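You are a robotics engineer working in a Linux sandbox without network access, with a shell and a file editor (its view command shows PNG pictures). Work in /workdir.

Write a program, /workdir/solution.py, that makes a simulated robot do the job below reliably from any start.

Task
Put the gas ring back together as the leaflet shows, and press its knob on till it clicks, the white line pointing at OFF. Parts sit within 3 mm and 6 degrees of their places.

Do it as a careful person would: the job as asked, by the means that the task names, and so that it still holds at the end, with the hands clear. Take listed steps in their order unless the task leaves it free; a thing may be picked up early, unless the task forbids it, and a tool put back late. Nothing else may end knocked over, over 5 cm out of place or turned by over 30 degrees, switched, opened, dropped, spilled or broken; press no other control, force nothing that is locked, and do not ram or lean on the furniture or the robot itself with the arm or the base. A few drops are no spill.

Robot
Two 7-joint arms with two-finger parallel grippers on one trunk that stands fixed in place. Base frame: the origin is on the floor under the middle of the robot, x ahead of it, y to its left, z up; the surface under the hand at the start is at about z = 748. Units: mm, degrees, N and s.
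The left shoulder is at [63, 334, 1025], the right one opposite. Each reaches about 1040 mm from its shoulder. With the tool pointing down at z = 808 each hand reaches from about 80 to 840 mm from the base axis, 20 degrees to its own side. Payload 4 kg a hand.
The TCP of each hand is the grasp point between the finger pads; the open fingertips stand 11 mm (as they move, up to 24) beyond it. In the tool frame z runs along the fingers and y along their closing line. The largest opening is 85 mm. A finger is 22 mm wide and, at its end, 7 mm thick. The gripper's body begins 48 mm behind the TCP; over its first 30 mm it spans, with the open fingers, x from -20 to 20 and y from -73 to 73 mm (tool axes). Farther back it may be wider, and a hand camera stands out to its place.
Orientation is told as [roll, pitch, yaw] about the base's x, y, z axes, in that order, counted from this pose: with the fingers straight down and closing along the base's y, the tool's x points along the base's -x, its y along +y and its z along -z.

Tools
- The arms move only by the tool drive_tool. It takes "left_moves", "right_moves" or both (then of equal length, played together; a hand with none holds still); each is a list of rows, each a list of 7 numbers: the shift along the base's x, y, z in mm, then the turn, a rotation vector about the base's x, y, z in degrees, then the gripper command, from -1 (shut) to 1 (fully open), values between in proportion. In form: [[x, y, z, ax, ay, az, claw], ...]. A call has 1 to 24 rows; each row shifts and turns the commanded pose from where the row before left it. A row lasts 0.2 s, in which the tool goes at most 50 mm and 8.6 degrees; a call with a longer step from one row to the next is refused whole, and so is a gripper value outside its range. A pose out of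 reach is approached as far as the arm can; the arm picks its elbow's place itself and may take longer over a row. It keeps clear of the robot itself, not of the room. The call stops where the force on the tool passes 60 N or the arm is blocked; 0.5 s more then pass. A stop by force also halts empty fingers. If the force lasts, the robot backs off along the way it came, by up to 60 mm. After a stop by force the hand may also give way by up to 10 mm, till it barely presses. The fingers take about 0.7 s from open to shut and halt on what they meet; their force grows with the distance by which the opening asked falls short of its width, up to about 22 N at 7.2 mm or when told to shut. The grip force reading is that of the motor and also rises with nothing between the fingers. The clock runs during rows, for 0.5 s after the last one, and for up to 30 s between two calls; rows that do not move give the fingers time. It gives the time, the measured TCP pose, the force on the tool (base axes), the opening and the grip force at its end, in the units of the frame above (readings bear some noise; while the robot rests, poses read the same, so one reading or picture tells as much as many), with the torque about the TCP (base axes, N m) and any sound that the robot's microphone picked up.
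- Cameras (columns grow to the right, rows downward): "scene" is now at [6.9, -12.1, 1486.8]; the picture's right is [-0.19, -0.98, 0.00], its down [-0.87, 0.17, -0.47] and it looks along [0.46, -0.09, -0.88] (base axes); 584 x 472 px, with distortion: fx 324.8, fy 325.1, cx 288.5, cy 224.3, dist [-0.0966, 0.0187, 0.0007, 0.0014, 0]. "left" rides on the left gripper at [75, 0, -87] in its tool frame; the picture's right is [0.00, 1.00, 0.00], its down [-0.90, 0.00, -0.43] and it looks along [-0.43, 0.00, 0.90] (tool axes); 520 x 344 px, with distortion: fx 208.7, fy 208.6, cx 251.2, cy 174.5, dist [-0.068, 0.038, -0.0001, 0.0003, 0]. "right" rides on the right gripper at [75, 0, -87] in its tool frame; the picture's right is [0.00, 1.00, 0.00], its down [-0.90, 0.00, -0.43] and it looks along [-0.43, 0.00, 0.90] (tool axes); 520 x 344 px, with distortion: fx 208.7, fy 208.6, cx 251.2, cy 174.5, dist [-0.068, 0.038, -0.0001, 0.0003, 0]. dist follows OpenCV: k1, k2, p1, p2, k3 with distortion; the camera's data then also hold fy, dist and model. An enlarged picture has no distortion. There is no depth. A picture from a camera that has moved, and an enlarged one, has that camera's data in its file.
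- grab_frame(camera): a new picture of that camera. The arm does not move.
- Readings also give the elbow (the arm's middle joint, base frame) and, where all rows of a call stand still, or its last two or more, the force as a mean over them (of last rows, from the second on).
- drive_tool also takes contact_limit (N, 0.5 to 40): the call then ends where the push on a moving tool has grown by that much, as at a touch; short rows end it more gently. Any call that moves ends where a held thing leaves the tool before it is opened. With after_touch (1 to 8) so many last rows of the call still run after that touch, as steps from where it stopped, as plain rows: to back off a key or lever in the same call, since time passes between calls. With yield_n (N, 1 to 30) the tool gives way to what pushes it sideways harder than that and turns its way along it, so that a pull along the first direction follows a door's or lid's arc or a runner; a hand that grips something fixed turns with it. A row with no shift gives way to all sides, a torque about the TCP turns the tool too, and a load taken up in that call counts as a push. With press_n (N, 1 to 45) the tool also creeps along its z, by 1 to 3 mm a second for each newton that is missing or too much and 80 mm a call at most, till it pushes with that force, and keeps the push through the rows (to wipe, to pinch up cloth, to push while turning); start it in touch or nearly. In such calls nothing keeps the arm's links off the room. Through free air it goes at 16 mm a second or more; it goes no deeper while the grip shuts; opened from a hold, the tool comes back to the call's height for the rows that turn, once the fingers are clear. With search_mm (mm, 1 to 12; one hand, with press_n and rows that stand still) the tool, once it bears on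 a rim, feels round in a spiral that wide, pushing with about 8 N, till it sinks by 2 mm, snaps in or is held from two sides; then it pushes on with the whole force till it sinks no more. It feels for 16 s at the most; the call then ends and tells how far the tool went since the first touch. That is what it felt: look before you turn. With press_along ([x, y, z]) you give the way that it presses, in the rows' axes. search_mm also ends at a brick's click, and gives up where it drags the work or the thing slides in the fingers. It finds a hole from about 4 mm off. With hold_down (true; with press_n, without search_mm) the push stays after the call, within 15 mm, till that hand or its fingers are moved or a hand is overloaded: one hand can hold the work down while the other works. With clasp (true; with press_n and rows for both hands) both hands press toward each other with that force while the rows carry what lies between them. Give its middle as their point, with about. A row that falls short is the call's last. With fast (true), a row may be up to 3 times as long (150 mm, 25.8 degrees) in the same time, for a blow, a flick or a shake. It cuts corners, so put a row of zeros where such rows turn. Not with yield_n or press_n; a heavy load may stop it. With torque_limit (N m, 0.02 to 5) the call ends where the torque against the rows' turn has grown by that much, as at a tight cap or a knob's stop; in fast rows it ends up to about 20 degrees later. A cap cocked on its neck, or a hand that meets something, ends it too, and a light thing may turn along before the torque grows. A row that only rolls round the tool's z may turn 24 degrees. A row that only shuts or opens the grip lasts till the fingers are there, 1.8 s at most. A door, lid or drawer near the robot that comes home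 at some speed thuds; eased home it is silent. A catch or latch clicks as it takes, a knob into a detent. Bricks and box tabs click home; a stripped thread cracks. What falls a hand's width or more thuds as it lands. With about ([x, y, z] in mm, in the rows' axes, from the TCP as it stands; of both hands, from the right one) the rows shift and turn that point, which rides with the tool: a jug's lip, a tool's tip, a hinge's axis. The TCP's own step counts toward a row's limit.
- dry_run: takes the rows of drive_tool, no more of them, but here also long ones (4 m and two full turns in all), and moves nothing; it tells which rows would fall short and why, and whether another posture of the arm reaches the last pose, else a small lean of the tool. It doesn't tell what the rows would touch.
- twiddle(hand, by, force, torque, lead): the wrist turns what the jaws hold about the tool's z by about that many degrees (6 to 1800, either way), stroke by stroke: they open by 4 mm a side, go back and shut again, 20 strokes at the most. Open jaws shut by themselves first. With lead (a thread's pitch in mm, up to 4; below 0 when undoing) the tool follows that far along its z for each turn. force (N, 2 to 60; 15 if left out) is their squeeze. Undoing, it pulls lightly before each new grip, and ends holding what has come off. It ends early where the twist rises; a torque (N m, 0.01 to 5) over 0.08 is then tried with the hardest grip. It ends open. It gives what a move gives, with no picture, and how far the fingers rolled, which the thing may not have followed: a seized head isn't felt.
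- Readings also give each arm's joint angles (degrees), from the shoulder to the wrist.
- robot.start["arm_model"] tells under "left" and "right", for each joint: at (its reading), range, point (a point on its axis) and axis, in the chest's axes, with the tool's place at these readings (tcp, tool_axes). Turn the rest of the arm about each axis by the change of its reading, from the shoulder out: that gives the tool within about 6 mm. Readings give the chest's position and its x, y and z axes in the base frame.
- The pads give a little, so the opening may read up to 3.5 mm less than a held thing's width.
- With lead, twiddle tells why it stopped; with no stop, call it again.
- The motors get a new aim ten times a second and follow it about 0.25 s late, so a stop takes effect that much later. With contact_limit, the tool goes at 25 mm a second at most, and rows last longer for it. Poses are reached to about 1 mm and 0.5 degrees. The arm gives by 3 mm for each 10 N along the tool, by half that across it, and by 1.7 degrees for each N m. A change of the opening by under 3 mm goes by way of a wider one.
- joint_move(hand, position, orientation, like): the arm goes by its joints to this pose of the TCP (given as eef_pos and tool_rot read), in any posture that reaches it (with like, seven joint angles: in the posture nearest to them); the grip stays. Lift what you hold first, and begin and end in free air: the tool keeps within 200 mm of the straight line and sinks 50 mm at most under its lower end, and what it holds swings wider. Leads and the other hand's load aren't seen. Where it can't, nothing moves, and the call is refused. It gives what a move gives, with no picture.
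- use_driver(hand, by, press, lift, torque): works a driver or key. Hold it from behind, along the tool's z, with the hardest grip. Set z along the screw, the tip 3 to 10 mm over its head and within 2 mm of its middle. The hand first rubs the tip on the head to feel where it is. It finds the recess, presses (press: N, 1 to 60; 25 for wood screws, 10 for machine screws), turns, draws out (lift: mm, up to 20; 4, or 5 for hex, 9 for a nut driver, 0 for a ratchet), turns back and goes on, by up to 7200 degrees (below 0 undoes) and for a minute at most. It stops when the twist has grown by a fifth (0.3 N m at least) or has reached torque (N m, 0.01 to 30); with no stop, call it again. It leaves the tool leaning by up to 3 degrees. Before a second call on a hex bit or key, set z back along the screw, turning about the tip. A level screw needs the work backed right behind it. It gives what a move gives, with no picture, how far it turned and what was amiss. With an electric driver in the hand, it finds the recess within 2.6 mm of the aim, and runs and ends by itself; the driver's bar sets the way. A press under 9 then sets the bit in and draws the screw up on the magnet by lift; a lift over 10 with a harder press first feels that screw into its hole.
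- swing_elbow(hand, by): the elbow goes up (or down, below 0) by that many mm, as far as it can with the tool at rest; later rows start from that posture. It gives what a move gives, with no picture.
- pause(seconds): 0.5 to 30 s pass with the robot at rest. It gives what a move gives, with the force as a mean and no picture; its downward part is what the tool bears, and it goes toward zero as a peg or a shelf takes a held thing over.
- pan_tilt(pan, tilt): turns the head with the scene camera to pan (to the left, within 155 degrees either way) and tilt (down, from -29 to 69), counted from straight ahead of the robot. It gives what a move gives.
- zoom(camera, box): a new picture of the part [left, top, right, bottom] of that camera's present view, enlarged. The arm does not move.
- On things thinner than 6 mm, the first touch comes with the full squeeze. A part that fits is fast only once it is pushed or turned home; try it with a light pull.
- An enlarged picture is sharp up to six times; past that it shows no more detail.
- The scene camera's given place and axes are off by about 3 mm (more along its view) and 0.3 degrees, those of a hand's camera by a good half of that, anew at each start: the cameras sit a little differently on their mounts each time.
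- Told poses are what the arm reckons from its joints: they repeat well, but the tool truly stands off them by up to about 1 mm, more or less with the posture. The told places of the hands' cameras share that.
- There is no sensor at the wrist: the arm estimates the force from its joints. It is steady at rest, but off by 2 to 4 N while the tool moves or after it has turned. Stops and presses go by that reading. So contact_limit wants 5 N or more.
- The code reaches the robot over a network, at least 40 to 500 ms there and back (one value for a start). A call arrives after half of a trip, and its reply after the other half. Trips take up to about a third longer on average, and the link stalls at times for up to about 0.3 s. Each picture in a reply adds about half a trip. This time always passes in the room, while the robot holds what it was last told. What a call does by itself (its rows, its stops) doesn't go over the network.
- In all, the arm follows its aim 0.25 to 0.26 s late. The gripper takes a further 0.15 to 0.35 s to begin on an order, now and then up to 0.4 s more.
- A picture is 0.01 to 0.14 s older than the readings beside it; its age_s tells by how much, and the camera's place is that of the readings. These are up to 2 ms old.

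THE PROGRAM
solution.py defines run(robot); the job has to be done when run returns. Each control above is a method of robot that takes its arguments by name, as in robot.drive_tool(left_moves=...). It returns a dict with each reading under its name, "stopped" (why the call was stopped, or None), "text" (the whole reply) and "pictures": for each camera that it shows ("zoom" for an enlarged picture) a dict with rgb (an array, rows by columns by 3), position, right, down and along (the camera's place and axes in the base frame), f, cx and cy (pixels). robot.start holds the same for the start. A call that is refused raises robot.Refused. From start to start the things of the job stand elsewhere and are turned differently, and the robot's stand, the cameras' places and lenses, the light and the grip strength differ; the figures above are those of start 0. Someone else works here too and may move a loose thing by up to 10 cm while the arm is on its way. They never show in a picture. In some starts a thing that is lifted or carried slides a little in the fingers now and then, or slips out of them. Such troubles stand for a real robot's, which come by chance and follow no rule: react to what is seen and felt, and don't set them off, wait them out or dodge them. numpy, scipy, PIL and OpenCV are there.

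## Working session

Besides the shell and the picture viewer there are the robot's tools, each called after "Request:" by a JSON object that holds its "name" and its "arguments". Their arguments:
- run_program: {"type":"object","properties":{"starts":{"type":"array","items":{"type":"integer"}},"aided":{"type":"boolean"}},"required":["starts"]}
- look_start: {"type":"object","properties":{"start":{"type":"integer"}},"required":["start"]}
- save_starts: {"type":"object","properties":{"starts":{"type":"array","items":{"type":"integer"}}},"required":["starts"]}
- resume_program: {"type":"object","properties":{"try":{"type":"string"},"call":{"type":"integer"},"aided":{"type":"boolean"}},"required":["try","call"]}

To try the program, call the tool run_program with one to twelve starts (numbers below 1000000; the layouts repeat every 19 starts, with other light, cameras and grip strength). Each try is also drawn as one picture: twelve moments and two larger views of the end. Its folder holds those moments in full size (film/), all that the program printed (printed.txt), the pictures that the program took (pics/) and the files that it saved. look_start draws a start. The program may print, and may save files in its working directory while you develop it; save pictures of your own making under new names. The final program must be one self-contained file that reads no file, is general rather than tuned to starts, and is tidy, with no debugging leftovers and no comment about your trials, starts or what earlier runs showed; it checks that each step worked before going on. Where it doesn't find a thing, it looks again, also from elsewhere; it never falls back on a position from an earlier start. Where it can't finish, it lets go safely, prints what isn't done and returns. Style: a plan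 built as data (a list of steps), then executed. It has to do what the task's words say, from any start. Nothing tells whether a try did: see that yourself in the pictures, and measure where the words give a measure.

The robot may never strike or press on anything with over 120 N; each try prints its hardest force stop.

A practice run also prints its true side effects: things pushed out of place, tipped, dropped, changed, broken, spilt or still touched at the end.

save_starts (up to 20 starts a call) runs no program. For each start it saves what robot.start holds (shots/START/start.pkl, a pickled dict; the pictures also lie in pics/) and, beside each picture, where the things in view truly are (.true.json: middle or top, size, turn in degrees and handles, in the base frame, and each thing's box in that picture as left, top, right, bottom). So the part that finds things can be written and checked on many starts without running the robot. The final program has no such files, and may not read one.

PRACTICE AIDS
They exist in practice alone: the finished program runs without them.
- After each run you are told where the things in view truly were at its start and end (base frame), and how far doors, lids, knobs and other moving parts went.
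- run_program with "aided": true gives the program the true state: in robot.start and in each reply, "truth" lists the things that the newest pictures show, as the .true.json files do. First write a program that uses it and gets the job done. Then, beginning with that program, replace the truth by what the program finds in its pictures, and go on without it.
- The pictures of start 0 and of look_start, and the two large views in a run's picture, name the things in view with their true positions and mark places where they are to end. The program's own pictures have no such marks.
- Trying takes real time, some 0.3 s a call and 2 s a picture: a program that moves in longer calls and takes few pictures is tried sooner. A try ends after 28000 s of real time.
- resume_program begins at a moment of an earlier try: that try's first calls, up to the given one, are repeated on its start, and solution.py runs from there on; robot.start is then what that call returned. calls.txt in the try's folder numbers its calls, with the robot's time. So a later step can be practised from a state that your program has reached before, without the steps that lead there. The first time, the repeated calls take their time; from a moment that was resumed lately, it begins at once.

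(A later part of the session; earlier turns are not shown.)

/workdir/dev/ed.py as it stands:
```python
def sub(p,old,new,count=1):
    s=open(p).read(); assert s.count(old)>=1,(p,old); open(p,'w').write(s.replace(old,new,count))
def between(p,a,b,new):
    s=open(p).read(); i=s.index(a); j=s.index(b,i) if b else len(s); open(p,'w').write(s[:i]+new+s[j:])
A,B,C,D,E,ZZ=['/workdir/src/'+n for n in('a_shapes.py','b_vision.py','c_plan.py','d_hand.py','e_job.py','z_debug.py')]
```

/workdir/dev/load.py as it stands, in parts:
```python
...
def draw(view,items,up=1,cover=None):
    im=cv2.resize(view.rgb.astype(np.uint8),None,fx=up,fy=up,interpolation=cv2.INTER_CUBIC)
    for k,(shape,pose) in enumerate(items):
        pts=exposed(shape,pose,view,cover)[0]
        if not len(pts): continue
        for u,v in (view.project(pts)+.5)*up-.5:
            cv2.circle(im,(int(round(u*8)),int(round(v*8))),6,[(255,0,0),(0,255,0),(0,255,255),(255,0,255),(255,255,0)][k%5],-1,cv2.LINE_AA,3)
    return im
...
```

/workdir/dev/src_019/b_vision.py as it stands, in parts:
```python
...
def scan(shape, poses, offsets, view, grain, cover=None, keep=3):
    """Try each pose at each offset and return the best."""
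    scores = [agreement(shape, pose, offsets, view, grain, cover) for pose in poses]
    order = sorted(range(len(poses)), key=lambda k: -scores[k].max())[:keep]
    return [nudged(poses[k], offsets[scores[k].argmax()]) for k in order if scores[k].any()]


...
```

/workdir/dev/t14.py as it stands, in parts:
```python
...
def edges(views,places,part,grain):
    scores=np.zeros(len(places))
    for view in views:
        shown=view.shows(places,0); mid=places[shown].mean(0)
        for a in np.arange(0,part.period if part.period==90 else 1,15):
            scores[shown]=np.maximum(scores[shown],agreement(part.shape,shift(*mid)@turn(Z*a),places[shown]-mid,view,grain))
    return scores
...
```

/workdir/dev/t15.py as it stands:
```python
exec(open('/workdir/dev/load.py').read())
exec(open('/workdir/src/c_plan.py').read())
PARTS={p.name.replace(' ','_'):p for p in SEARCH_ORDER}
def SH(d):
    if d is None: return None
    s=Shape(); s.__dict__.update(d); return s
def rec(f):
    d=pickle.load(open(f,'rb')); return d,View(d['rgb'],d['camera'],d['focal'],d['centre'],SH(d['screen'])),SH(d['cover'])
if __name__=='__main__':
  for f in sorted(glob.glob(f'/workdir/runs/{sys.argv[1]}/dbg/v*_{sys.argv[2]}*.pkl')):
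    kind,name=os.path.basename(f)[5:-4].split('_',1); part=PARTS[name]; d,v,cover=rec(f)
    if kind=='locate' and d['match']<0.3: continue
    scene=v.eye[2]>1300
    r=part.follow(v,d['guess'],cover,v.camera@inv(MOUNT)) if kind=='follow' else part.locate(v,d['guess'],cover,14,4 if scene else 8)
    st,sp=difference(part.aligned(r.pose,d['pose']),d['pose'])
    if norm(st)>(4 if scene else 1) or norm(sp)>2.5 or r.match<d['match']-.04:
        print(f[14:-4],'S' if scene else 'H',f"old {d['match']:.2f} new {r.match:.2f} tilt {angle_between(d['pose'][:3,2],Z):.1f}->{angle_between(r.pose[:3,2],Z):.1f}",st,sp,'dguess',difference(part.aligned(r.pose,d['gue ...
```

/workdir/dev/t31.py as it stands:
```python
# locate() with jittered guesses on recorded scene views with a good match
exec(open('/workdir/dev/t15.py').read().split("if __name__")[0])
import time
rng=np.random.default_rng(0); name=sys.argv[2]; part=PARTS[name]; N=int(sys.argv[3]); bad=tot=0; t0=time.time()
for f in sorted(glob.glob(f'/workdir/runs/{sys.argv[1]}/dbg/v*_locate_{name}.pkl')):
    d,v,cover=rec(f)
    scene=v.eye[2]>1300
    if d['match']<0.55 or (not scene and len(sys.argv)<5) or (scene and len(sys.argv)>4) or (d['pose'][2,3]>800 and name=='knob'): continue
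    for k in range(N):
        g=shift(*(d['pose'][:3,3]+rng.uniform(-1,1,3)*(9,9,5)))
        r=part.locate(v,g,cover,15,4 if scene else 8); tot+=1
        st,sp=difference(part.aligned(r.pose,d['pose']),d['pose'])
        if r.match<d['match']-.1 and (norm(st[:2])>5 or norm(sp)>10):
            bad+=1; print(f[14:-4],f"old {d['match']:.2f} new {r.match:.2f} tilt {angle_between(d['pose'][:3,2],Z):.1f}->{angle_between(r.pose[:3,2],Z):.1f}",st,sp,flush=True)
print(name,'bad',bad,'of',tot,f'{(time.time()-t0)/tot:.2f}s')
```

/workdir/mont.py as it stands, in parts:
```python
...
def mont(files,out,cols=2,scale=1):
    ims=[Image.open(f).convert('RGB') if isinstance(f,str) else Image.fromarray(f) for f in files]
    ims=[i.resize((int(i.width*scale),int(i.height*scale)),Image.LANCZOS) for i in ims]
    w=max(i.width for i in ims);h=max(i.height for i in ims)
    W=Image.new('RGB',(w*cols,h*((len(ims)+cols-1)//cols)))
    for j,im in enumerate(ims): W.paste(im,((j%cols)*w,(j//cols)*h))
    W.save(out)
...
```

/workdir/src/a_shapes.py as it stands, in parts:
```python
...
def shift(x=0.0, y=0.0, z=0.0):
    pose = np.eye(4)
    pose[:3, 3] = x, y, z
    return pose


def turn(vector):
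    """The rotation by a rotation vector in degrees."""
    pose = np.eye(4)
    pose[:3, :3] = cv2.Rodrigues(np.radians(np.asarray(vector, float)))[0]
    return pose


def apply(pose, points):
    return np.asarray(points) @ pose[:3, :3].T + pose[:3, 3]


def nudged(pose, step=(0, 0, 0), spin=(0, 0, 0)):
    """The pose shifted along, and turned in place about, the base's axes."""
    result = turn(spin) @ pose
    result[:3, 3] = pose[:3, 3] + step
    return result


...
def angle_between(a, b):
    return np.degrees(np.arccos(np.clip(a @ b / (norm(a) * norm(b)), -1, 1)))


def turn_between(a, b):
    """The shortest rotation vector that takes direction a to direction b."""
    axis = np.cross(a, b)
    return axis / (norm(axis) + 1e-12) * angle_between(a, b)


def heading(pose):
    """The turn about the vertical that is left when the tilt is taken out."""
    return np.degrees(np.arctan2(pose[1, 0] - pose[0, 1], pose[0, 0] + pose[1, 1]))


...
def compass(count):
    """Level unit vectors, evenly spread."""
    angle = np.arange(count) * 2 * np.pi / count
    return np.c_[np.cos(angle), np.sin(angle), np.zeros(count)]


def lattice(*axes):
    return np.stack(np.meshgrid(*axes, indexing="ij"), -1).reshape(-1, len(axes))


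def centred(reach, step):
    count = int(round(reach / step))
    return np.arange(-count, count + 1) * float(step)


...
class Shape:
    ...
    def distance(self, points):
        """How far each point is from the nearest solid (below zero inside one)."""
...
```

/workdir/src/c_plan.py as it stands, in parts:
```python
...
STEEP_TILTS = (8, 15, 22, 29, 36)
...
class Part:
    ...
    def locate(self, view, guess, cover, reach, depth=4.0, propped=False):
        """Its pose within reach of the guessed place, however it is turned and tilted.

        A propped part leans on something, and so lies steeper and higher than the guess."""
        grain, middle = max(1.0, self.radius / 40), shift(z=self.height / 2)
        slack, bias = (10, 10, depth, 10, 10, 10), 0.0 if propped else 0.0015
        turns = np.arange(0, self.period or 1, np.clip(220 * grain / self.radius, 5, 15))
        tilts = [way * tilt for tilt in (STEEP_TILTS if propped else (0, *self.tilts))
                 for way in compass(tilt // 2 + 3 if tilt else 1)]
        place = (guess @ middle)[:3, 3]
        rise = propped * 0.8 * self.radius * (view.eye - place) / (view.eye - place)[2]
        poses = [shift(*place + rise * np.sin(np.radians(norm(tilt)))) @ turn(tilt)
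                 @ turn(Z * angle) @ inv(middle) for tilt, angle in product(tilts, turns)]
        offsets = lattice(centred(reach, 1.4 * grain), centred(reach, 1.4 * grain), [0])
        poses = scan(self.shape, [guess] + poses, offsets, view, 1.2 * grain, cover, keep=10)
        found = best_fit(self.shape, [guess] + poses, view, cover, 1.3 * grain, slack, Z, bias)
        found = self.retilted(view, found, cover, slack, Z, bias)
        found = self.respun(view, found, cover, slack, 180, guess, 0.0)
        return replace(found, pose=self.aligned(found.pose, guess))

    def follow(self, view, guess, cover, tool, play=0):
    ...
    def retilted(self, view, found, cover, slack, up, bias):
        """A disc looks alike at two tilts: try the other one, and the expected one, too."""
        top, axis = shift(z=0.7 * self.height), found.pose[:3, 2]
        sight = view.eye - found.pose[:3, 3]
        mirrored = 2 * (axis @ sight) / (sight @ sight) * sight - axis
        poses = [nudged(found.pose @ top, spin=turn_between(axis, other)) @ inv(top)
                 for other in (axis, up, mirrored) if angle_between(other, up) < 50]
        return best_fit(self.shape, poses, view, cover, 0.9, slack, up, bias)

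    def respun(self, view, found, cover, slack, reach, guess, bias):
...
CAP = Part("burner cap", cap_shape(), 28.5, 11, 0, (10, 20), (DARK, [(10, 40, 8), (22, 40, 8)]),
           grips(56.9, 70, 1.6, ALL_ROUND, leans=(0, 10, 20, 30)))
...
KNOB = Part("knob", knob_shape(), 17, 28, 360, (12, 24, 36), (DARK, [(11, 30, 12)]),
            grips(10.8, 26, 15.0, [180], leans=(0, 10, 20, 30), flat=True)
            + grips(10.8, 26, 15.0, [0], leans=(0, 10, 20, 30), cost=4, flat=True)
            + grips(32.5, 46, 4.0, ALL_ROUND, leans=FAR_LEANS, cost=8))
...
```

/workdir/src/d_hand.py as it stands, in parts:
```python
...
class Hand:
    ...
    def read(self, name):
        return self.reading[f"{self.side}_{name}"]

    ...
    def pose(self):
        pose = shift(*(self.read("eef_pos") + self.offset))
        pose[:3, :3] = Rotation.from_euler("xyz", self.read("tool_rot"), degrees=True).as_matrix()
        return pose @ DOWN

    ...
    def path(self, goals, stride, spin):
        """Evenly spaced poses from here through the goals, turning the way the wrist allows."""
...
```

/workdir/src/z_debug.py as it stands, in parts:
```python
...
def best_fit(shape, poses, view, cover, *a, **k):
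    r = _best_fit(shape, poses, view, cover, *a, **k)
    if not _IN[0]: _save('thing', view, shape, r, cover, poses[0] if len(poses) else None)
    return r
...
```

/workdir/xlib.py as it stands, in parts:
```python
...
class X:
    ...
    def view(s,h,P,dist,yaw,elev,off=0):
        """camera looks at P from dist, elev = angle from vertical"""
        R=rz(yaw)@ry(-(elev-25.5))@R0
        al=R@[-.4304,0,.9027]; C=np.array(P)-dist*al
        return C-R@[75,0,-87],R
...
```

```bash
cd /workdir && python - <<'E'
exec(open('/workdir/dev/ed.py').read())
sub(C,'''        tilts = [way * tilt for tilt in (STEEP_TILTS if propped else (0, *self.tilts))
                 for way in compass(tilt // 2 + 3 if tilt else 1)]
        place = (guess @ middle)[:3, 3]
        rise = propped * 0.8 * self.radius * (view.eye - place) / (view.eye - place)[2]
        poses = [shift(*place + rise * np.sin(np.radians(norm(tilt)))) @ turn(tilt)
                 @ turn(Z * angle) @ inv(middle) for tilt, angle in product(tilts, turns)]
        offsets = lattice(centred(reach, 1.4 * grain), centred(reach, 1.4 * grain), [0])
        poses = scan(self.shape, [guess] + poses, offsets, view, 1.2 * grain, cover, keep=10)
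        found = best_fit(self.shape, [guess] + poses, view, cover, 1.3 * grain, slack, Z, bias)
''','''        place = (guess @ middle)[:3, 3]
        rise = propped * 0.8 * self.radius * (view.eye - place) / (view.eye - place)[2]
        offsets = lattice(centred(reach, 1.4 * grain), centred(reach, 1.4 * grain), [0])
        likely = [guess] + scan(self.shape, [guess], offsets, view, 1.2 * grain, cover)
        for tilt in STEEP_TILTS if propped else (0, *self.tilts):
            poses = [shift(*place + rise * np.sin(np.radians(tilt))) @ turn(way * tilt)
                     @ turn(Z * angle) @ inv(middle)
                     for way, angle in product(compass(tilt // 2 + 3 if tilt else 1), turns)]
            likely += scan(self.shape, poses, offsets, view, 1.2 * grain, cover, keep=4)
        found = best_fit(self.shape, likely, view, cover, 1.3 * grain, slack, Z, bias)
''')
E
cat > dev/t32.py <<'E'
exec(open('/workdir/dev/t15.py').read().split("if __name__")[0])
for n in (11,111,126,216,245):
    f=glob.glob(f'/workdir/runs/026_start61/dbg/v{n:03d}_*.pkl')[0]
    d,v,c=rec(f); t=time.time(); r=KNOB.locate(v,d['guess'],c,15); print(n,round(d['match'],2),round(r.match,2),r.pose[:3,3],heading(r.pose),time.time()-t)
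E
python dev/t32.py; python dev/t31.py '02[16]_*' knob 4 & python dev/t15.py '026_start[56][0678]' locate; wait
```

```text
11 0.36 0.79 [435.19 324.86 765.96] 21.69326469701673 2.439831495285034
111 0.34 0.78 [428.16 316.8  765.66] 21.801433880572375 1.9431407451629639
126 0.33 0.79 [428.04 316.7  765.91] 21.782728781482803 1.9320123195648193
216 0.32 0.79 [428.06 316.72 765.86] 21.784157678775316 1.930938720703125
245 0.32 0.79 [428.   316.68 765.95] 21.763000996371364 1.9236948490142822
026_start66/dbg/v011_locate_flame_crown S old 0.35 new 0.30 tilt 19.9->9.2 [-14.56   7.93   6.85] [ 9.2  13.74  2.66] dguess [ 7.04 -5.9  -0.  ]
026_start66/dbg/v061_locate_burner_cap H old 0.86 new 0.63 tilt 0.7->11.5 [-1.29  0.74 -3.38] [ 4.12  9.92 -0.01] dguess [ 2.16  1.87 -0.26]
026_start66/dbg/v062_locate_burner_cap H old 0.87 new 0.58 tilt 0.5->11.8 [-1.48  0.85 -3.76] [ 4.46 10.46  0.03] dguess [ 4.52 10.15 -0.01]
026_start65/dbg/v010_locate_knob old 0.75 new 0.32 tilt 33.6->10.1 [-5.69 -1.11  1.88] [  37.36   17.82 -158.57]
knob bad 1 of 228 2.32s
```

```bash
cd /workdir && grep -n "v06[0-3]\|v05[89]" runs/026_start66/log.txt | cut -c1-200; cat > dev/t32.py <<'E'
exec(open('/workdir/dev/t15.py').read().split("if __name__")[0])
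ims=[]
of=fit
def fit(*a):
    r=of(*a); print('   ',a[1][:3,3],round(angle_between(a[1][:3,2],Z)),a[4],'->',round(r.match,2),r.pose[:3,3],round(angle_between(r.pose[:3,2],Z))); return r
for n in (61,62):
    f=glob.glob(f'/workdir/runs/026_start66/dbg/v{n:03d}_*.pkl')[0]
    d,v,c=rec(f); t=time.time(); r=CAP.locate(v,d['guess'],c,14,8); print(n,round(d['match'],2),round(r.match,2),r.pose[:3,3],d['pose'][:3,3],d['guess'][:3,3])
    ims+= [v.rgb.astype(np.uint8),draw(v,[(CAP.shape,d['pose'])],1,c),draw(v,[(CAP.shape,r.pose)],1,c)]
mont(ims,'/tmp/m.png',3,0.9)
E
python dev/t32.py
```

```text
129:[ 154.3]   see v058_follow_flame_crown match 0.67 seen 0.89 [616.6   56.41 844.33] yaw 1.5 tilt 0.1 d [-0.72 -0.32 -0.15] [-0.3   0.04 -0.  ]
130:[ 154.3]   see v059_thing match 0.53 seen 0.80 [616.59  56.94 820.42] yaw 1.4 tilt 0.2 d [-0.13 -0.08 -0.63] [-0.14 -0.18 -0.02]
134:[ 158.8]   see v060_locate_burner_cap match 0.64 seen 1.00 [430.93 270.33 757.13] yaw -0.0 tilt 9.0 d [ 3.37  1.61 -3.02] [ 2.28  8.99 -0.01]
137:[ 160.5]   see v061_locate_burner_cap match 0.86 seen 1.00 [431.37 270.39 758.88] yaw -0.0 tilt 0.7 d [0.44 0.06 1.75] [-1.93 -8.06 -0.01]
140:[ 162.4]   see v062_locate_burner_cap match 0.87 seen 1.00 [431.58 270.34 758.91] yaw -0.0 tilt 0.5 d [ 0.21 -0.05  0.02] [ 0.06 -0.31 -0.  ]
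142:[ 164.1]   see v063_locate_burner_cap match 0.84 seen 1.00 [431.58 270.09 758.7 ] yaw -0.0 tilt 0.6 d [ 0.   -0.25 -0.2 ] [-0.01  0.1   0.  ]
    [430.93 270.33 757.13] 9 1.3 -> 0.61 [430.19 271.07 755.74] 11
    [429.53 270.33 757.13] 9 1.3 -> 0.64 [430.13 271.19 755.54] 12
    [430.37 270.12 757.07] 0 1.3 -> 0.62 [430.14 271.14 755.57] 11
    [429.69 269.44 757.15] 10 1.3 -> 0.62 [430.59 270.66 756.85] 9
    [430.37 271.07 757.15] 10 1.3 -> 0.64 [430.14 271.23 755.51] 12
    [429.41 270.12 757.15] 10 1.3 -> 0.61 [430.19 271.1  755.69] 11
    [429.69 270.79 757.15] 10 1.3 -> 0.62 [430.04 271.25 755.33] 12
    [429.12 268.71 757.4 ] 20 1.3 -> 0.6 [430.48 270.67 756.68] 10
    [429.5  271.78 757.4 ] 20 1.3 -> 0.66 [429.96 271.4  755.15] 12
    [428.61 269.45 757.4 ] 20 1.3 -> 0.61 [430.34 270.81 756.28] 10
    [430.37 270.6  757.4 ] 20 1.3 -> 0.65 [430.09 271.28 755.41] 12
    [429.96 271.4  755.15] 12 0.9 -> 0.63 [430.08 271.13 755.51] 11
    [431.38 270.58 754.97] 0 0.9 -> 0.61 [430.39 270.81 756.32] 10
    [427.09 271.27 756.31] 34 0.9 -> 0.61 [428.49 271.27 756.47] 37
61 0.86 0.63 [430.08 271.13 755.51] [431.37 270.39 758.88] [430.93 270.33 757.13]
    [431.37 270.39 758.88] 1 1.3 -> 0.59 [430.44 271.05 755.68] 11
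    [431.37 270.39 758.88] 1 1.3 -> 0.59 [430.44 271.05 755.68] 11
    [431.44 270.36 758.88] 0 1.3 -> 0.58 [430.44 271.06 755.69] 11
    [430.77 269.69 758.97] 10 1.3 -> 0.58 [430.14 271.18 755.19] 12
    [431.44 269.92 758.97] 10 1.3 -> 0.6 [430.41 271.07 755.65] 11
    [430.49 270.36 758.97] 10 1.3 -> 0.59 [430.09 271.21 755.14] 12
    [430.77 269.64 758.97] 10 1.3 -> 0.59 [430.25 271.13 755.4 ] 11
    [430.19 268.95 759.22] 20 1.3 -> 0.58 [430.43 271.04 755.67] 11
    [430.57 270.63 759.22] 20 1.3 -> 0.61 [430.1  271.27 755.07] 12
    [431.44 270.84 759.22] 20 1.3 -> 0.6 [430.36 271.18 755.49] 11
    [429.68 269.69 759.22] 20 1.3 -> 0.58 [430.03 271.17 755.07] 12
    [430.1  271.27 755.07] 12 0.9 -> 0.58 [430.11 271.2  755.14] 12
    [431.54 270.59 754.9 ] 0 0.9 -> 0.57 [430.1  271.21 755.15] 12
    [426.98 271.56 756.47] 37 0.9 -> 0.6 [428.55 271.28 756.76] 40
62 0.87 0.58 [430.11 271.2  755.14] [431.58 270.34 758.91] [431.37 270.39 758.88]
```

View /tmp/m.png

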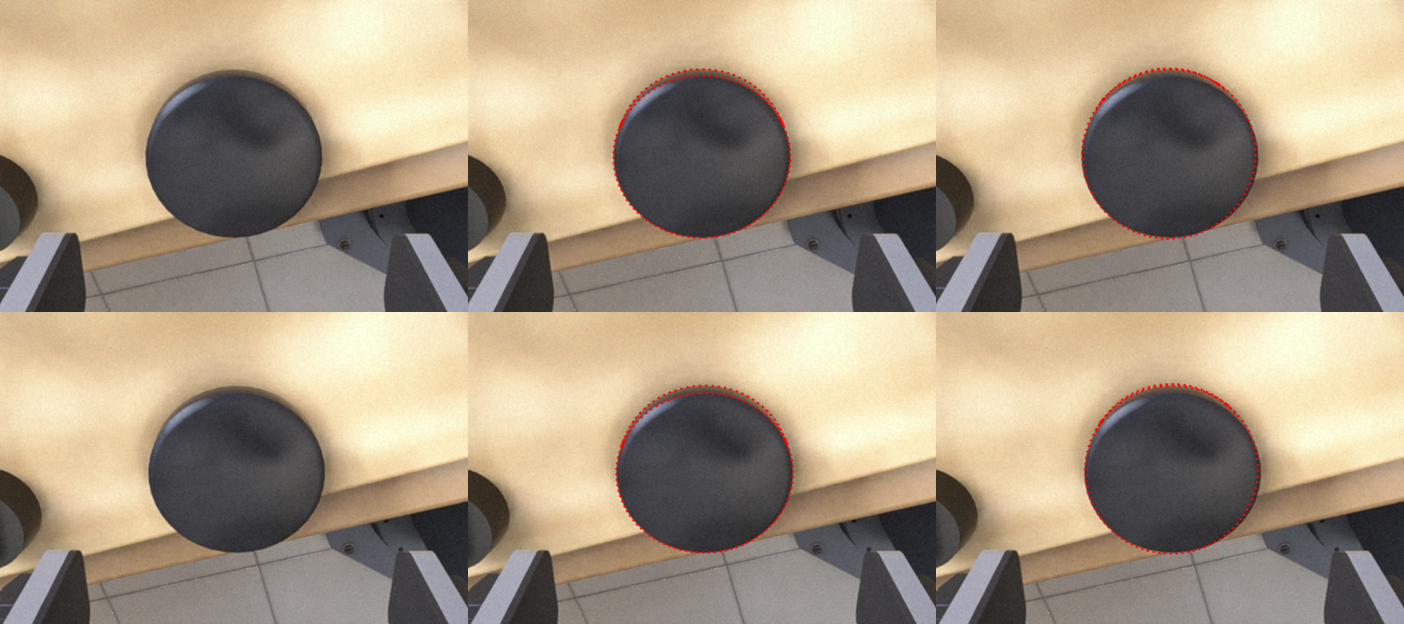

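```bash
cd /workdir && python - <<'E'
exec(open('/workdir/dev/ed.py').read())
sub(C,'''        poses = [nudged(found.pose @ top, spin=turn_between(axis, other)) @ inv(top)
                 for other in (axis, up, mirrored) if angle_between(other, up) < 50]
        return best_fit(self.shape, poses, view, cover, 0.9, slack, up, bias)
''','''        level = (*slack[:3], 0.1, 0.1, slack[5])
        poses = [fit(self.shape, nudged(found.pose @ top, spin=turn_between(axis, other)) @ inv(top),
                     view, cover, 0.9, freedom).pose
                 for other, freedom in ((axis, slack), (up, slack), (up, level), (mirrored, slack))
                 if angle_between(other, up) < 50]
        return best_fit(self.shape, poses, view, cover, 0.35, slack, up, bias)
''')
E
python dev/t32.py | grep -v '^  '; (python dev/t15.py '026_start*' locate > /tmp/a.txt & python dev/t15.py '026_start*' follow > /tmp/b.txt; wait); cat /tmp/a.txt /tmp/b.txt
```

```text
61 0.86 0.87 [431.43 270.39 758.95] [431.37 270.39 758.88] [430.93 270.33 757.13]
62 0.87 0.87 [431.58 270.37 758.88] [431.58 270.34 758.91] [431.37 270.39 758.88]
026_start58/dbg/v037_locate_flame_crown H old 0.46 new 0.60 tilt 3.4->0.2 [-0.22 -0.21  2.97] [3.21 0.45 0.01] dguess [-0.43 -0.55  0.  ]
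026_start58/dbg/v038_locate_flame_crown H old 0.48 new 0.61 tilt 3.2->0.1 [0.77 0.01 2.06] [ 2.67 -1.88  0.  ] dguess [3.38 0.5  0.01]
026_start61/dbg/v011_locate_knob S old 0.36 new 0.79 tilt 39.9->0.6 [-1.74 -1.12 -1.64] [-24.18  32.11 -13.38] dguess [ 0.47  0.34 21.7 ]
026_start61/dbg/v012_locate_knob S old 0.43 new 0.45 tilt 33.5->30.3 [-3.23 -1.42  0.08] [-4.14  2.86  7.65] dguess [ -12.75   42.05 -161.01]
026_start61/dbg/v016_locate_knob S old 0.30 new 0.27 tilt 17.8->6.4 [-0.92  3.51  2.41] [ -4.99 -14.09 120.77] dguess [  -7.26    2.91 -125.44]
026_start61/dbg/v111_locate_knob S old 0.34 new 0.78 tilt 8.1->0.7 [8.82 3.43 6.11] [-1.92 -7.2   3.11] dguess [ 0.47  0.47 21.84]
026_start61/dbg/v118_locate_knob S old 0.30 new 0.24 tilt 33.8->3.1 [ 5.29 -2.12 -4.43] [ 25.54 -22.06 -83.87] dguess [ 0.38  3.16 39.59]
026_start61/dbg/v119_locate_knob S old 0.32 new 0.29 tilt 36.1->41.5 [-1.2   0.12  1.25] [-15.22 -12.11 -31.33] dguess [-45.87  -5.18 -87.75]
026_start61/dbg/v120_locate_knob S old 0.58 new 0.68 tilt 51.0->51.2 [ 3.88 -0.46 -4.9 ] [-0.69  0.32 -0.3 ] dguess [ 61.38  19.8  124.59]
026_start61/dbg/v126_locate_knob S old 0.33 new 0.79 tilt 8.2->0.6 [6.94 2.17 9.85] [-0.5  -7.7   8.17] dguess [ 0.51  0.35 21.77]
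026_start61/dbg/v136_locate_knob S old 0.35 new 0.34 tilt 10.8->7.1 [-1.97  0.58  4.77] [ 0.61 -4.39 -0.6 ] dguess [-27.31 -37.46 -51.38]
026_start61/dbg/v137_locate_knob S old 0.42 new 0.79 tilt 40.5->0.6 [ 12.71   9.78 -27.28] [-23.64  33.02   4.35] dguess [ 0.47  0.35 21.75]
026_start61/dbg/v141_locate_knob S old 0.31 new 0.22 tilt 30.0->19.0 [ 14.   -31.49 -51.76] [-66.27 -11.07 161.16] dguess [ -8.08 -17.16   3.19]
026_start61/dbg/v142_locate_knob S old 0.42 new 0.28 tilt 51.9->8.0 [ 23.64  -2.86 -30.55] [ -41.01  -68.17 -142.23] dguess [ -5.75   9.56 157.54]
026_start61/dbg/v143_locate_knob S old 0.38 new 0.26 tilt 34.1->37.3 [ 12.67 -20.21 -34.93] [ 30.67 -34.11  38.85] dguess [  8.69 -36.29  -5.3 ]
026_start61/dbg/v144_locate_knob S old 0.42 new 0.61 tilt 47.6->51.4 [-7.17  3.57 -9.36] [ 33.81  62.05 -48.74] dguess [ 61.75  19.89 125.03]
026_start61/dbg/v146_locate_knob S old 0.32 new 0.27 tilt 29.7->12.0 [-10.55   5.63   9.8 ] [-26.63 -28.81 114.13] dguess [-12.85  11.89 166.08]
026_start61/dbg/v147_locate_knob H old 0.38 new 0.38 tilt 8.9->9.4 [ 0.46  0.23 -1.25] [ 0.78 -0.    0.98] dguess [ 70.87 -30.41 125.6 ]
026_start61/dbg/v152_locate_knob S old 0.30 new 0.78 tilt 10.1->0.6 [ 5.88 -0.23  8.6 ] [-8.67 -4.    0.14] dguess [ 0.49  0.3  21.77]
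026_start61/dbg/v158_locate_knob S old 0.56 new 0.24 tilt 61.3->22.8 [ -9.75 -24.    -6.18] [-87.89  41.84 -95.21] dguess [ 30.18   2.59 143.67]
026_start61/dbg/v164_locate_knob S old 0.30 new 0.78 tilt 6.2->0.6 [6.01 2.72 4.65] [-5.72  1.57  3.54] dguess [ 0.49  0.36 21.75]
026_start61/dbg/v170_locate_knob S old 0.31 new 0.30 tilt 20.5->19.2 [ 3.38  4.23 14.98] [  3.82 -17.68  -0.66] dguess [-16.22 -10.31   3.75]
026_start61/dbg/v171_locate_knob S old 0.32 new 0.29 tilt 25.7->9.7 [-12.97  -1.17   2.75] [ 6.8  19.74 38.7 ] dguess [ -7.52  11.31 157.72]
026_start61/dbg/v175_locate_knob S old 0.43 new 0.79 tilt 40.3->0.6 [ 14.75  11.27 -30.69] [-23.05  33.16  -2.44] dguess [ 0.54  0.26 21.83]
026_start61/dbg/v182_locate_knob S old 0.32 new 0.28 tilt 35.8->10.8 [  5.06   5.33 -17.56] [ -13.66  -31.55 -133.74] dguess [ 11.15 -10.84 163.27]
026_start61/dbg/v184_locate_knob S old 0.34 new 0.63 tilt 42.1->52.5 [ -5.87   2.8  -11.28] [ 43.58  69.16 140.81] dguess [ 62.83  21.22 125.12]
026_start61/dbg/v189_locate_knob S old 0.42 new 0.79 tilt 40.3->0.6 [ 13.47  10.41 -28.62] [-23.58  32.61   4.55] dguess [-23.03  33.11  -2.44]
026_start61/dbg/v190_locate_knob S old 0.35 new 0.79 tilt 40.0->0.5 [-2.06 -1.43 -0.97] [-24.28  31.95 -12.39] dguess [ 0.49  0.23 21.64]
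026_start61/dbg/v199_locate_knob S old 0.51 new 0.57 tilt 46.5->52.1 [-0.32 -1.63  0.19] [-74.01   5.45 -66.96] dguess [ 62.49  20.71 125.41]
026_start61/dbg/v200_locate_knob S old 0.42 new 0.78 tilt 40.5->0.6 [ 13.08   9.99 -27.84] [-23.38  32.95   0.81] dguess [-22.98  33.07  -2.46]
026_start61/dbg/v201_locate_knob S old 0.43 new 0.80 tilt 40.3->0.6 [ 14.99  11.5  -31.15] [-23.14  33.13  -1.73] dguess [ 0.49  0.37 21.83]
026_start61/dbg/v208_locate_knob S old 0.42 new 0.28 tilt 51.2->9.3 [ 17.12  -1.64 -23.47] [ -33.47  -70.61 -135.34] dguess [ -7.49  10.66 157.38]
026_start61/dbg/v210_locate_knob S old 0.48 new 0.58 tilt 48.1->50.9 [ 3.81  1.04 -4.79] [81.36 -0.25 64.92] dguess [ 61.25  18.89 125.06]
026_start61/dbg/v216_locate_knob S old 0.32 new 0.79 tilt 7.6->0.6 [7.18 5.96 7.8 ] [ 5.35 -5.46  3.83] dguess [ 0.52  0.32 21.82]
026_start61/dbg/v225_locate_knob S old 0.31 new 0.29 tilt 34.3->18.9 [-5.35  6.51  1.71] [-29.69 -27.66 147.09] dguess [-16.5   -9.26   3.27]
026_start61/dbg/v227_locate_knob S old 0.44 new 0.79 tilt 31.4->0.6 [ 14.35  11.08 -30.22] [-20.3   23.8    7.38] dguess [ 0.53  0.21 21.79]
026_start61/dbg/v232_locate_knob S old 0.40 new 0.28 tilt 50.2->8.1 [ 10.65  -0.29 -16.48] [ -31.59  -68.49 -133.67] dguess [ -5.73   9.74 157.66]
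026_start61/dbg/v233_locate_knob S old 0.36 new 0.23 tilt 34.5->32.4 [  0.43 -13.   -28.97] [ -48.69  -31.37 -155.78] dguess [ 43.38  -2.39 144.4 ]
026_start61/dbg/v235_locate_knob S old 0.38 new 0.64 tilt 40.2->52.0 [ -1.65   2.05 -16.84] [ 37.5   58.68 149.75] dguess [ 62.24  20.6  125.  ]
026_start61/dbg/v239_locate_knob H old 0.45 new 0.36 tilt 35.6->31.3 [-5.86  2.08 -1.94] [-5.64  3.46 23.8 ] dguess [ -3.64 -28.64 162.24]
026_start61/dbg/v244_locate_knob S old 0.38 new 0.34 tilt 34.3->7.1 [ 9.5   0.13 -0.1 ] [ 41.46 -13.66 167.8 ] dguess [-47.61   9.91 127.65]
026_start61/dbg/v245_locate_knob S old 0.32 new 0.79 tilt 4.9->0.6 [6.37 2.88 7.98] [-1.91 -3.87  2.28] dguess [ 0.5   0.37 21.75]
026_start61/dbg/v251_locate_knob S old 0.45 new 0.29 tilt 61.0->10.8 [ 6.35 12.76 -7.26] [ -36.65  -56.32 -117.08] dguess [ 6.21  8.82 -9.91]
026_start61/dbg/v255_locate_knob S old 0.49 new 0.39 tilt 3.8->4.1 [ 14.2  -26.02  -3.56] [  -7.92    9.54 -178.37] dguess [-41.53   8.87 143.66]
026_start61/dbg/v256_locate_knob S old 0.43 new 0.79 tilt 31.3->0.5 [ 13.39  10.39 -28.63] [-20.19  23.76   7.4 ] dguess [ 0.52  0.13 21.73]
026_start61/dbg/v262_locate_knob S old 0.43 new 0.29 tilt 50.5->10.9 [  8.86   6.28 -20.54] [ 56.38 -15.42  35.98] dguess [ 5.92  9.15 -9.74]
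026_start61/dbg/v264_locate_knob S old 0.31 new 0.24 tilt 24.3->25.3 [ 19.6   -4.29 -29.48] [-22.78  49.17 -85.71] dguess [ 32.37   5.13 137.56]
026_start66/dbg/v011_locate_flame_crown S old 0.35 new 0.31 tilt 19.9->9.8 [-13.32   7.96   5.78] [ 9.57 13.26  2.81] dguess [ 7.44 -6.37  0.  ]
026_start66/dbg/v021_locate_drip_dish H old 0.48 new 0.49 tilt 2.9->1.3 [-0.39  0.36  1.08] [1.62 1.58 0.05] dguess [ 1.01 -0.87  0.01]
026_start66/dbg/v060_locate_burner_cap H old 0.64 new 0.87 tilt 9.0->0.6 [ 0.72 -0.19  1.83] [-1.76 -8.36 -0.05] dguess [0.52 0.63 0.  ]
026_start63/dbg/v041_follow_drip_dish H old 0.20 new 0.22 tilt 1.0->2.7 [-0.24  0.64 -3.09] [ 3.56  0.62 -0.01] dguess [2.47 0.9  0.01]
026_start66/dbg/v051_follow_flame_crown H old 0.43 new 0.60 tilt 2.9->0.2 [-0.75  0.23  1.08] [ 1.58  2.48 -0.01] dguess [-0.1  -0.05  0.  ]
```

```bash
cd /workdir && sed -n '/^class Shape/,/^def case_shape/p' src/a_shapes.py | head -190; cat > dev/t33.py <<'E'
exec(open('/workdir/dev/t15.py').read().split("if __name__")[0])
rows=[]
for f in sorted(glob.glob(f'/workdir/runs/0[12]*/dbg/v*_locate_*.pkl')):
    if int(f[14:17])<13: continue
    name=os.path.basename(f)[5:-4].split('_',1)[1]; part=PARTS[name]
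    try: d=pickle.load(open(f,'rb'))
    except Exception: continue
    if d['match']<0.38 or d['cover'] is None: continue
    c=SH(d['cover'])
    a=-part.shape.distance(apply(inv(d['pose']),c.edges[:,:3])).min(); b=-c.distance(apply(d['pose'],part.shape.edges[:,:3])).min()
    if max(a,b)>3 or (name=='knob' and d['pose'][2,3]>840): print(f[14:-4],'S' if d['camera'][2,3]>1300 else 'H',f"{d['match']:.2f} a {a:.1f} b {b:.1f}",d['pose'][:3,3],round(angle_between(d['pose'][:3,2],Z)))
E
python dev/t33.py | head -120
```

```text
class Shape:
    """Edges to look for in pictures, and solids (tubes and blocks) that fill space."""

    def __init__(self, *members):
        """Members are (shape, pose) pairs that make up this shape."""
        self.edges = np.empty((0, 11))           # point, tangent, outward, rounding, weight
        self.tubes = np.empty((0, 4))            # inner radius, outer radius, half height, bevel
        self.blocks = np.empty((0, 4))           # three half sizes, bevel
        self.into_tubes = np.empty((0, 4, 4))
        self.into_blocks = np.empty((0, 4, 4))
        for shape, pose in members:
            edges = shape.edges.copy()
            edges[:, :9] = (edges[:, :9].reshape(-1, 3) @ pose[:3, :3].T).reshape(-1, 9)
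            edges[:, :3] += pose[:3, 3]
            self.edges = np.vstack([self.edges, edges])
            self.tubes = np.vstack([self.tubes, shape.tubes])
            self.blocks = np.vstack([self.blocks, shape.blocks])
            self.into_tubes = np.vstack([self.into_tubes, shape.into_tubes @ inv(pose)])
            self.into_blocks = np.vstack([self.into_blocks, shape.into_blocks @ inv(pose)])

    def _add_edge(self, points, tangents, outward, rounding, weight):
        rows = np.empty((len(points), 11))
        rows[:, :3], rows[:, 3:6], rows[:, 6:9] = points, tangents, outward
        rows[:, 9], rows[:, 10] = rounding, weight
        self.edges = np.vstack([self.edges, rows])

    def circles(self, profile, at=(0, 0), count=48, weight=1.0):
        """Level circles through the (radius, height) corners of a turned profile."""
        ring = compass(count)
        for radius, height in profile:
            self._add_edge(ring * radius + [*at, height], np.cross(Z, ring), 0, 0, weight)

    def line(self, start, end, count, rounding=0.0, outward=(0, 0, 0), weight=1.0):
        """A straight edge; with rounding, the axis of a rod or of a rounded corner."""
        start, along = np.asarray(start, float), np.subtract(end, start)
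        points = start + (np.arange(count)[:, None] + 0.5) / count * along
        outward = np.divide(outward, max(norm(outward), 1e-9))
        self._add_edge(points, along / norm(along), outward, rounding, weight)

    def polygon(self, corners, count, weight=1.0):
        for start, end in zip(corners, np.roll(corners, -1, axis=0)):
            self.line(start, end, count, weight=weight)

    def tube(self, inner, outer, low, high, at=(0, 0), bevel=0.5):
        self.tubes = np.vstack([self.tubes, [inner or -outer, outer, (high - low) / 2, bevel]])
        self.into_tubes = np.vstack([self.into_tubes, [inv(shift(*at, (low + high) / 2))]])

    def block(self, corner, opposite, bevel=0.4):
        self.blocks = np.vstack([self.blocks, [*abs(np.subtract(opposite, corner)) / 2, bevel]])
        self.into_blocks = np.vstack([self.into_blocks, [shift(*np.add(corner, opposite) / -2)]])

    def rounded_block(self, low, high, rounding, counts, weight=1.0):
        """A block with the outlines of its rounded upper and upright corners."""
        self.block(low, high, bevel=0.35 * rounding)
        (x0, y0, z0), (x1, y1, z1) = np.add(low, rounding), np.subtract(high, rounding)
        for y, side in ((y0, -Y), (y1, Y)):
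            self.line((x0, y, z1), (x1, y, z1), counts[0], rounding, side + Z, weight)
        for x, end in ((x0, -X), (x1, X)):
            self.line((x, y0, z1), (x, y1, z1), counts[1], rounding, end + Z, weight)
            for y, side in ((y0, -Y), (y1, Y)):
                self.line((x, y, z0), (x, y, z1), counts[2], rounding, side + end, weight)

    @staticmethod
    def _local(frames, points):
        """Coordinates as [axis, solid, point] in each solid's own frame."""
        return (frames[:, :3, :3] @ np.transpose(points) + frames[:, :3, 3:]).transpose(1, 0, 2)

    def hides(self, points, eye, grow=0.0):
        """Which points have a solid between them and the eye."""
        def span(start, ray, half):
            ray = np.where(abs(ray) < 1e-9, 1e-9, ray)
            first, second = (-half - start) / ray, (half - start) / ray
            return np.maximum(np.minimum(first, second), 0), np.minimum(np.maximum(first, second), 1)

        start = self._local(self.into_tubes, points)
        ray = self._local(self.into_tubes, [eye]) - start
        inner, outer, half, bevel = self.tubes.T[..., None]
        enter, leave = span(start[2], ray[2], half - bevel + grow)
        nearest = -(start[0] * ray[0] + start[1] * ray[1]) / (ray[0] ** 2 + ray[1] ** 2 + 1e-9)
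        first, middle, last = ((start[0] + t * ray[0]) ** 2 + (start[1] + t * ray[1]) ** 2
                               for t in (enter, np.clip(nearest, enter, leave), leave))
        in_tube = ((enter < leave) & (middle < (outer - bevel + grow) ** 2)
                   & (np.sqrt(np.maximum(first, last)) > inner + bevel - grow))
        start = self._local(self.into_blocks, points)
        ray = self._local(self.into_blocks, [eye]) - start
        enter, leave = span(start, ray, (self.blocks.T[:3] - self.blocks.T[3] + grow)[..., None])
        return in_tube.any(0) | (enter.max(0) < leave.min(0)).any(0)

    def distance(self, points):
        """How far each point is from the nearest solid (below zero inside one)."""
        def signed(excess):
            return np.sqrt((np.maximum(excess, 0) ** 2).sum(0)) + np.minimum(excess.max(0), 0)

        local = self._local(self.into_tubes, points)
        inner, outer, half, _ = self.tubes.T[..., None]
        radius = np.hypot(local[0], local[1])
        tubes = signed(np.stack([np.maximum(inner - radius, radius - outer), abs(local[2]) - half]))
        blocks = signed(abs(self._local(self.into_blocks, points)) - self.blocks.T[:3, :, None])
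        return np.vstack([tubes, blocks]).min(0, initial=1e3)

    def outline(self, pose, eye, stride=1):
        """The edge points that face the eye, with their tangents and weights, in the base frame."""
        eye = apply(inv(pose), eye)
        edges = self.edges[::stride]
        rods = edges[edges[:, 9] > 0]
        tangent, rounding = rods[:, 3:6], rods[:, 9:10]
        sight = eye - rods[:, :3]
        sight -= tangent * (sight * tangent).sum(1, keepdims=True)
        depth = np.maximum(norm(sight, axis=1, keepdims=True), rounding + 1e-6)
        rows = [edges[edges[:, 9] == 0]]
        for side in (-1, 1):
            normal = (sight * rounding + side * np.cross(tangent, sight)
                      * np.sqrt(depth ** 2 - rounding ** 2)) / depth ** 2
            grazed = rods.copy()
            grazed[:, :3] += rounding * normal
            rows.append(grazed[(normal * rods[:, 6:9]).sum(1) >= 0.7 * norm(rods[:, 6:9], axis=1)])
        rows = np.vstack(rows)
        rows = rows[~self.hides(rows[:, :3], eye)]
        return apply(pose, rows[:, :3]), rows[:, 3:6] @ pose[:3, :3].T, rows[:, 10]


def fourfold(shape, start=0.0):
    return Shape(*[(shape, turn(Z * (start + 90 * k))) for k in range(4)])


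BODY_HEIGHT, BOARD_HEIGHT, BOARD_HALF = 61.0, 12.0, np.array([170.0, 380.0])
SHAFT = (-147.2, 0.0)


def case_shape(socket=98.1, socket_outer=11.0, socket_inner=6.3, socket_height=4.0,
013_start17/dbg/v115_locate_pan_support S 0.43 a 3.4 b 21.1 [598.44 256.69 771.82] 26
013_start17/dbg/v118_locate_pan_support S 0.42 a 3.4 b 21.1 [598.36 256.71 771.78] 26
013_start17/dbg/v132_locate_pan_support S 0.41 a -0.7 b 14.4 [616.74 240.44 779.26] 18
013_start30/dbg/v009_locate_burner_cap S 0.77 a 4.5 b 1.9 [ 402.71 -298.12  757.13] 3
013_start30/dbg/v064_locate_burner_cap S 0.77 a 3.5 b 1.0 [524.87   0.56 855.28] 0
013_start30/dbg/v066_locate_burner_cap H 0.80 a 4.5 b 3.4 [523.86   1.12 857.84] 25
013_start30/dbg/v067_locate_burner_cap H 0.78 a 4.3 b 0.2 [524.85   1.67 856.17] 0
013_start30/dbg/v068_locate_burner_cap H 0.76 a 4.5 b 0.1 [524.96   1.69 856.29] 0
013_start30/dbg/v069_locate_burner_cap H 0.79 a 4.4 b 0.0 [525.06   1.7  856.3 ] 0
013_start32/dbg/v009_locate_burner_cap S 0.83 a 4.3 b 2.2 [ 421.11 -199.13  757.28] 1
017_start30/dbg/v009_locate_burner_cap S 0.81 a 3.9 b 2.3 [ 403.25 -298.76  757.23] 1
018_start0/dbg/v023_locate_drip_dish S 0.40 a 1.1 b 6.3 [ 492.94 -291.86  782.82] 29
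018_start1/dbg/v029_locate_drip_dish S 0.57 a -0.1 b 4.8 [ 562.64 -273.24  786.25] 29
018_start1/dbg/v110_locate_trivet S 0.55 a 2.4 b 5.3 [ 404.04 -309.64  753.28] 0
018_start1/dbg/v113_locate_flame_crown H 0.39 a 3.8 b 2.2 [ 420.25 -295.2   769.59] 3
018_start1/dbg/v115_locate_flame_crown H 0.44 a 4.2 b 2.5 [ 417.74 -288.85  770.24] 6
018_start1/dbg/v133_locate_flame_crown S 0.54 a 4.0 b 3.5 [ 529.76 -102.88  841.16] 1
018_start1/dbg/v155_locate_burner_cap S 0.68 a 4.5 b 4.9 [464.9  -13.57 819.07] 7
018_start1/dbg/v162_locate_burner_cap S 0.70 a 4.5 b 5.2 [464.96 -13.62 818.95] 7
018_start1/dbg/v169_locate_burner_cap S 0.67 a 4.5 b 5.1 [464.98 -13.6  818.93] 7
018_start1/dbg/v176_locate_burner_cap S 0.70 a 3.9 b 4.9 [464.57 -13.61 819.51] 8
018_start1/dbg/v183_locate_burner_cap S 0.66 a 3.7 b 4.3 [464.38 -13.58 819.79] 7
018_start1/dbg/v203_locate_burner_cap S 0.84 a 4.0 b 3.6 [ 531.35 -103.87  851.6 ] 0
018_start1/dbg/v205_locate_burner_cap H 0.74 a 3.1 b -2.2 [ 529.67 -102.06  858.67] 0
018_start1/dbg/v206_locate_burner_cap H 0.79 a 3.2 b -2.2 [ 529.82 -101.84  858.54] 0
018_start2/dbg/v137_locate_knob S 0.57 a 3.9 b 2.7 [486.36  44.42 880.33] 47
018_start2/dbg/v141_locate_knob S 0.59 a 3.6 b 2.5 [484.56  44.2  882.54] 48
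018_start2/dbg/v146_locate_knob S 0.55 a 3.6 b 2.7 [482.45  43.89 884.98] 47
018_start2/dbg/v151_locate_knob S 0.54 a 3.4 b 2.4 [479.7   43.54 888.23] 48
018_start2/dbg/v156_locate_knob S 0.54 a 3.4 b 2.7 [477.26  43.18 891.1 ] 49
018_start2/dbg/v161_locate_knob S 0.46 a 3.7 b 2.1 [497.55  45.09 882.92] 4
018_start2/dbg/v167_locate_knob S 0.45 a 3.9 b 2.8 [494.54  44.64 883.42] 13
018_start2/dbg/v172_locate_knob S 0.56 a 1.8 b 2.4 [474.36  42.87 894.73] 50
018_start2/dbg/v183_locate_knob S 0.46 a 4.2 b 2.8 [494.01  44.67 884.25] 13
018_start2/dbg/v193_locate_knob S 0.71 a -17.1 b 20.9 [383.75 -52.74 767.16] 33
018_start2/dbg/v194_locate_knob S 0.44 a 2.9 b 2.4 [492.06  44.4  886.42] 13
018_start2/dbg/v196_locate_knob S 0.42 a -0.8 b -0.4 [536.04   3.63 876.58] 53
018_start2/dbg/v197_locate_knob S 0.38 a -9.9 b -8.5 [517.53  -7.84 903.89] 50
018_start3/dbg/v139_locate_pan_support S 0.39 a 0.9 b 8.9 [577.15 248.89 793.11] 22
018_start4/dbg/v077_locate_burner_cap S 0.71 a 4.2 b 1.8 [473.32  23.75 831.12] 5
018_start4/dbg/v108_locate_pan_support S 0.76 a -3.9 b 6.3 [532.1  107.37 786.02] 26
018_start5/dbg/v068_locate_burner_cap S 0.72 a 3.7 b 3.6 [460.58 204.91 825.09] 17
018_start7/dbg/v121_locate_flame_crown S 0.39 a 4.9 b 4.6 [714.48 304.64 769.37] 43
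018_start7/dbg/v126_locate_flame_crown S 0.40 a 2.4 b 3.0 [726.66 214.39 756.05] 46
021_start30/dbg/v018_locate_burner_cap S 0.71 a 4.5 b 2.7 [ 403.31 -298.92  756.9 ] 1
021_start36/dbg/v109_locate_pan_support S 0.71 a 2.5 b 3.8 [584.48  66.03 817.18] 0
021_start51/dbg/v009_locate_burner_cap S 0.84 a 4.5 b 2.2 [ 431.84 -198.59  757.21] 3
021_start52/dbg/v073_locate_burner_cap S 0.82 a 3.3 b 3.7 [466.66   6.47 850.89] 0
021_start52/dbg/v075_locate_burner_cap H 0.75 a 3.5 b -1.9 [464.57   8.17 858.35] 0
021_start52/dbg/v076_locate_burner_cap H 0.72 a 3.3 b -2.0 [464.59   8.03 858.54] 0
021_start53/dbg/v010_locate_knob S 0.49 a 5.8 b 5.4 [ 273.52 -464.61  761.97] 35
026_start61/dbg/v012_locate_knob S 0.43 a 6.9 b 5.0 [ 400.64 -449.2   760.65] 33
026_start61/dbg/v048_locate_flame_crown H 0.66 a 3.8 b 7.0 [ 405.45 -477.85  748.68] 0
026_start61/dbg/v049_locate_flame_crown H 0.63 a 4.0 b 6.9 [ 405.71 -477.59  748.49] 0
026_start61/dbg/v120_locate_knob S 0.58 a 3.9 b 2.9 [453.6  -52.85 881.11] 51
026_start61/dbg/v133_locate_knob S 0.57 a 3.8 b 2.8 [453.41 -52.89 881.37] 51
026_start61/dbg/v142_locate_knob S 0.42 a -0.1 b 0.3 [ 500.41 -105.66  883.56] 52
026_start61/dbg/v144_locate_knob S 0.42 a 3.4 b 2.6 [462.47 -56.74 888.35] 48
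026_start61/dbg/v158_locate_knob S 0.56 a -9.2 b -12.5 [391.86 -68.03 883.89] 61
026_start61/dbg/v173_locate_knob S 0.60 a 3.7 b 2.8 [454.05 -53.1  880.55] 52
026_start61/dbg/v199_locate_knob S 0.51 a 3.8 b 2.4 [453.42 -51.59 881.53] 47
026_start61/dbg/v208_locate_knob S 0.42 a -1.7 b -4.3 [ 509.91 -107.62  873.33] 51
026_start61/dbg/v210_locate_knob S 0.48 a 4.4 b 2.4 [451.11 -53.94 884.27] 48
026_start61/dbg/v224_locate_knob S 0.61 a 3.9 b 2.9 [453.48 -53.11 881.27] 52
026_start61/dbg/v232_locate_knob S 0.40 a -0.9 b -5.1 [ 511.76 -107.93  871.43] 50
026_start61/dbg/v235_locate_knob S 0.38 a 0.7 b 2.5 [457.27 -55.39 895.39] 40
026_start61/dbg/v237_locate_knob H 0.41 a 6.6 b 2.3 [488.83 -41.57 884.38] 41
026_start61/dbg/v238_locate_knob H 0.39 a 4.1 b 2.0 [464.69 -51.6  882.6 ] 26
026_start61/dbg/v239_locate_knob H 0.45 a 4.2 b 2.2 [476.98 -49.69 875.19] 36
026_start61/dbg/v244_locate_knob S 0.38 a 4.7 b 4.5 [463.42 -50.98 870.14] 34
026_start61/dbg/v251_locate_knob S 0.45 a -1.9 b -2.4 [ 515.   -114.53  857.35] 61
026_start61/dbg/v255_locate_knob S 0.49 a 3.1 b 0.3 [461.97 -25.12 874.02] 4
026_start61/dbg/v262_locate_knob S 0.43 a -1.4 b -5.0 [ 511.53 -107.94  871.66] 51
026_start61/dbg/v266_locate_knob H 0.45 a 2.4 b 2.8 [473.96 -12.45 885.22] 5
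```

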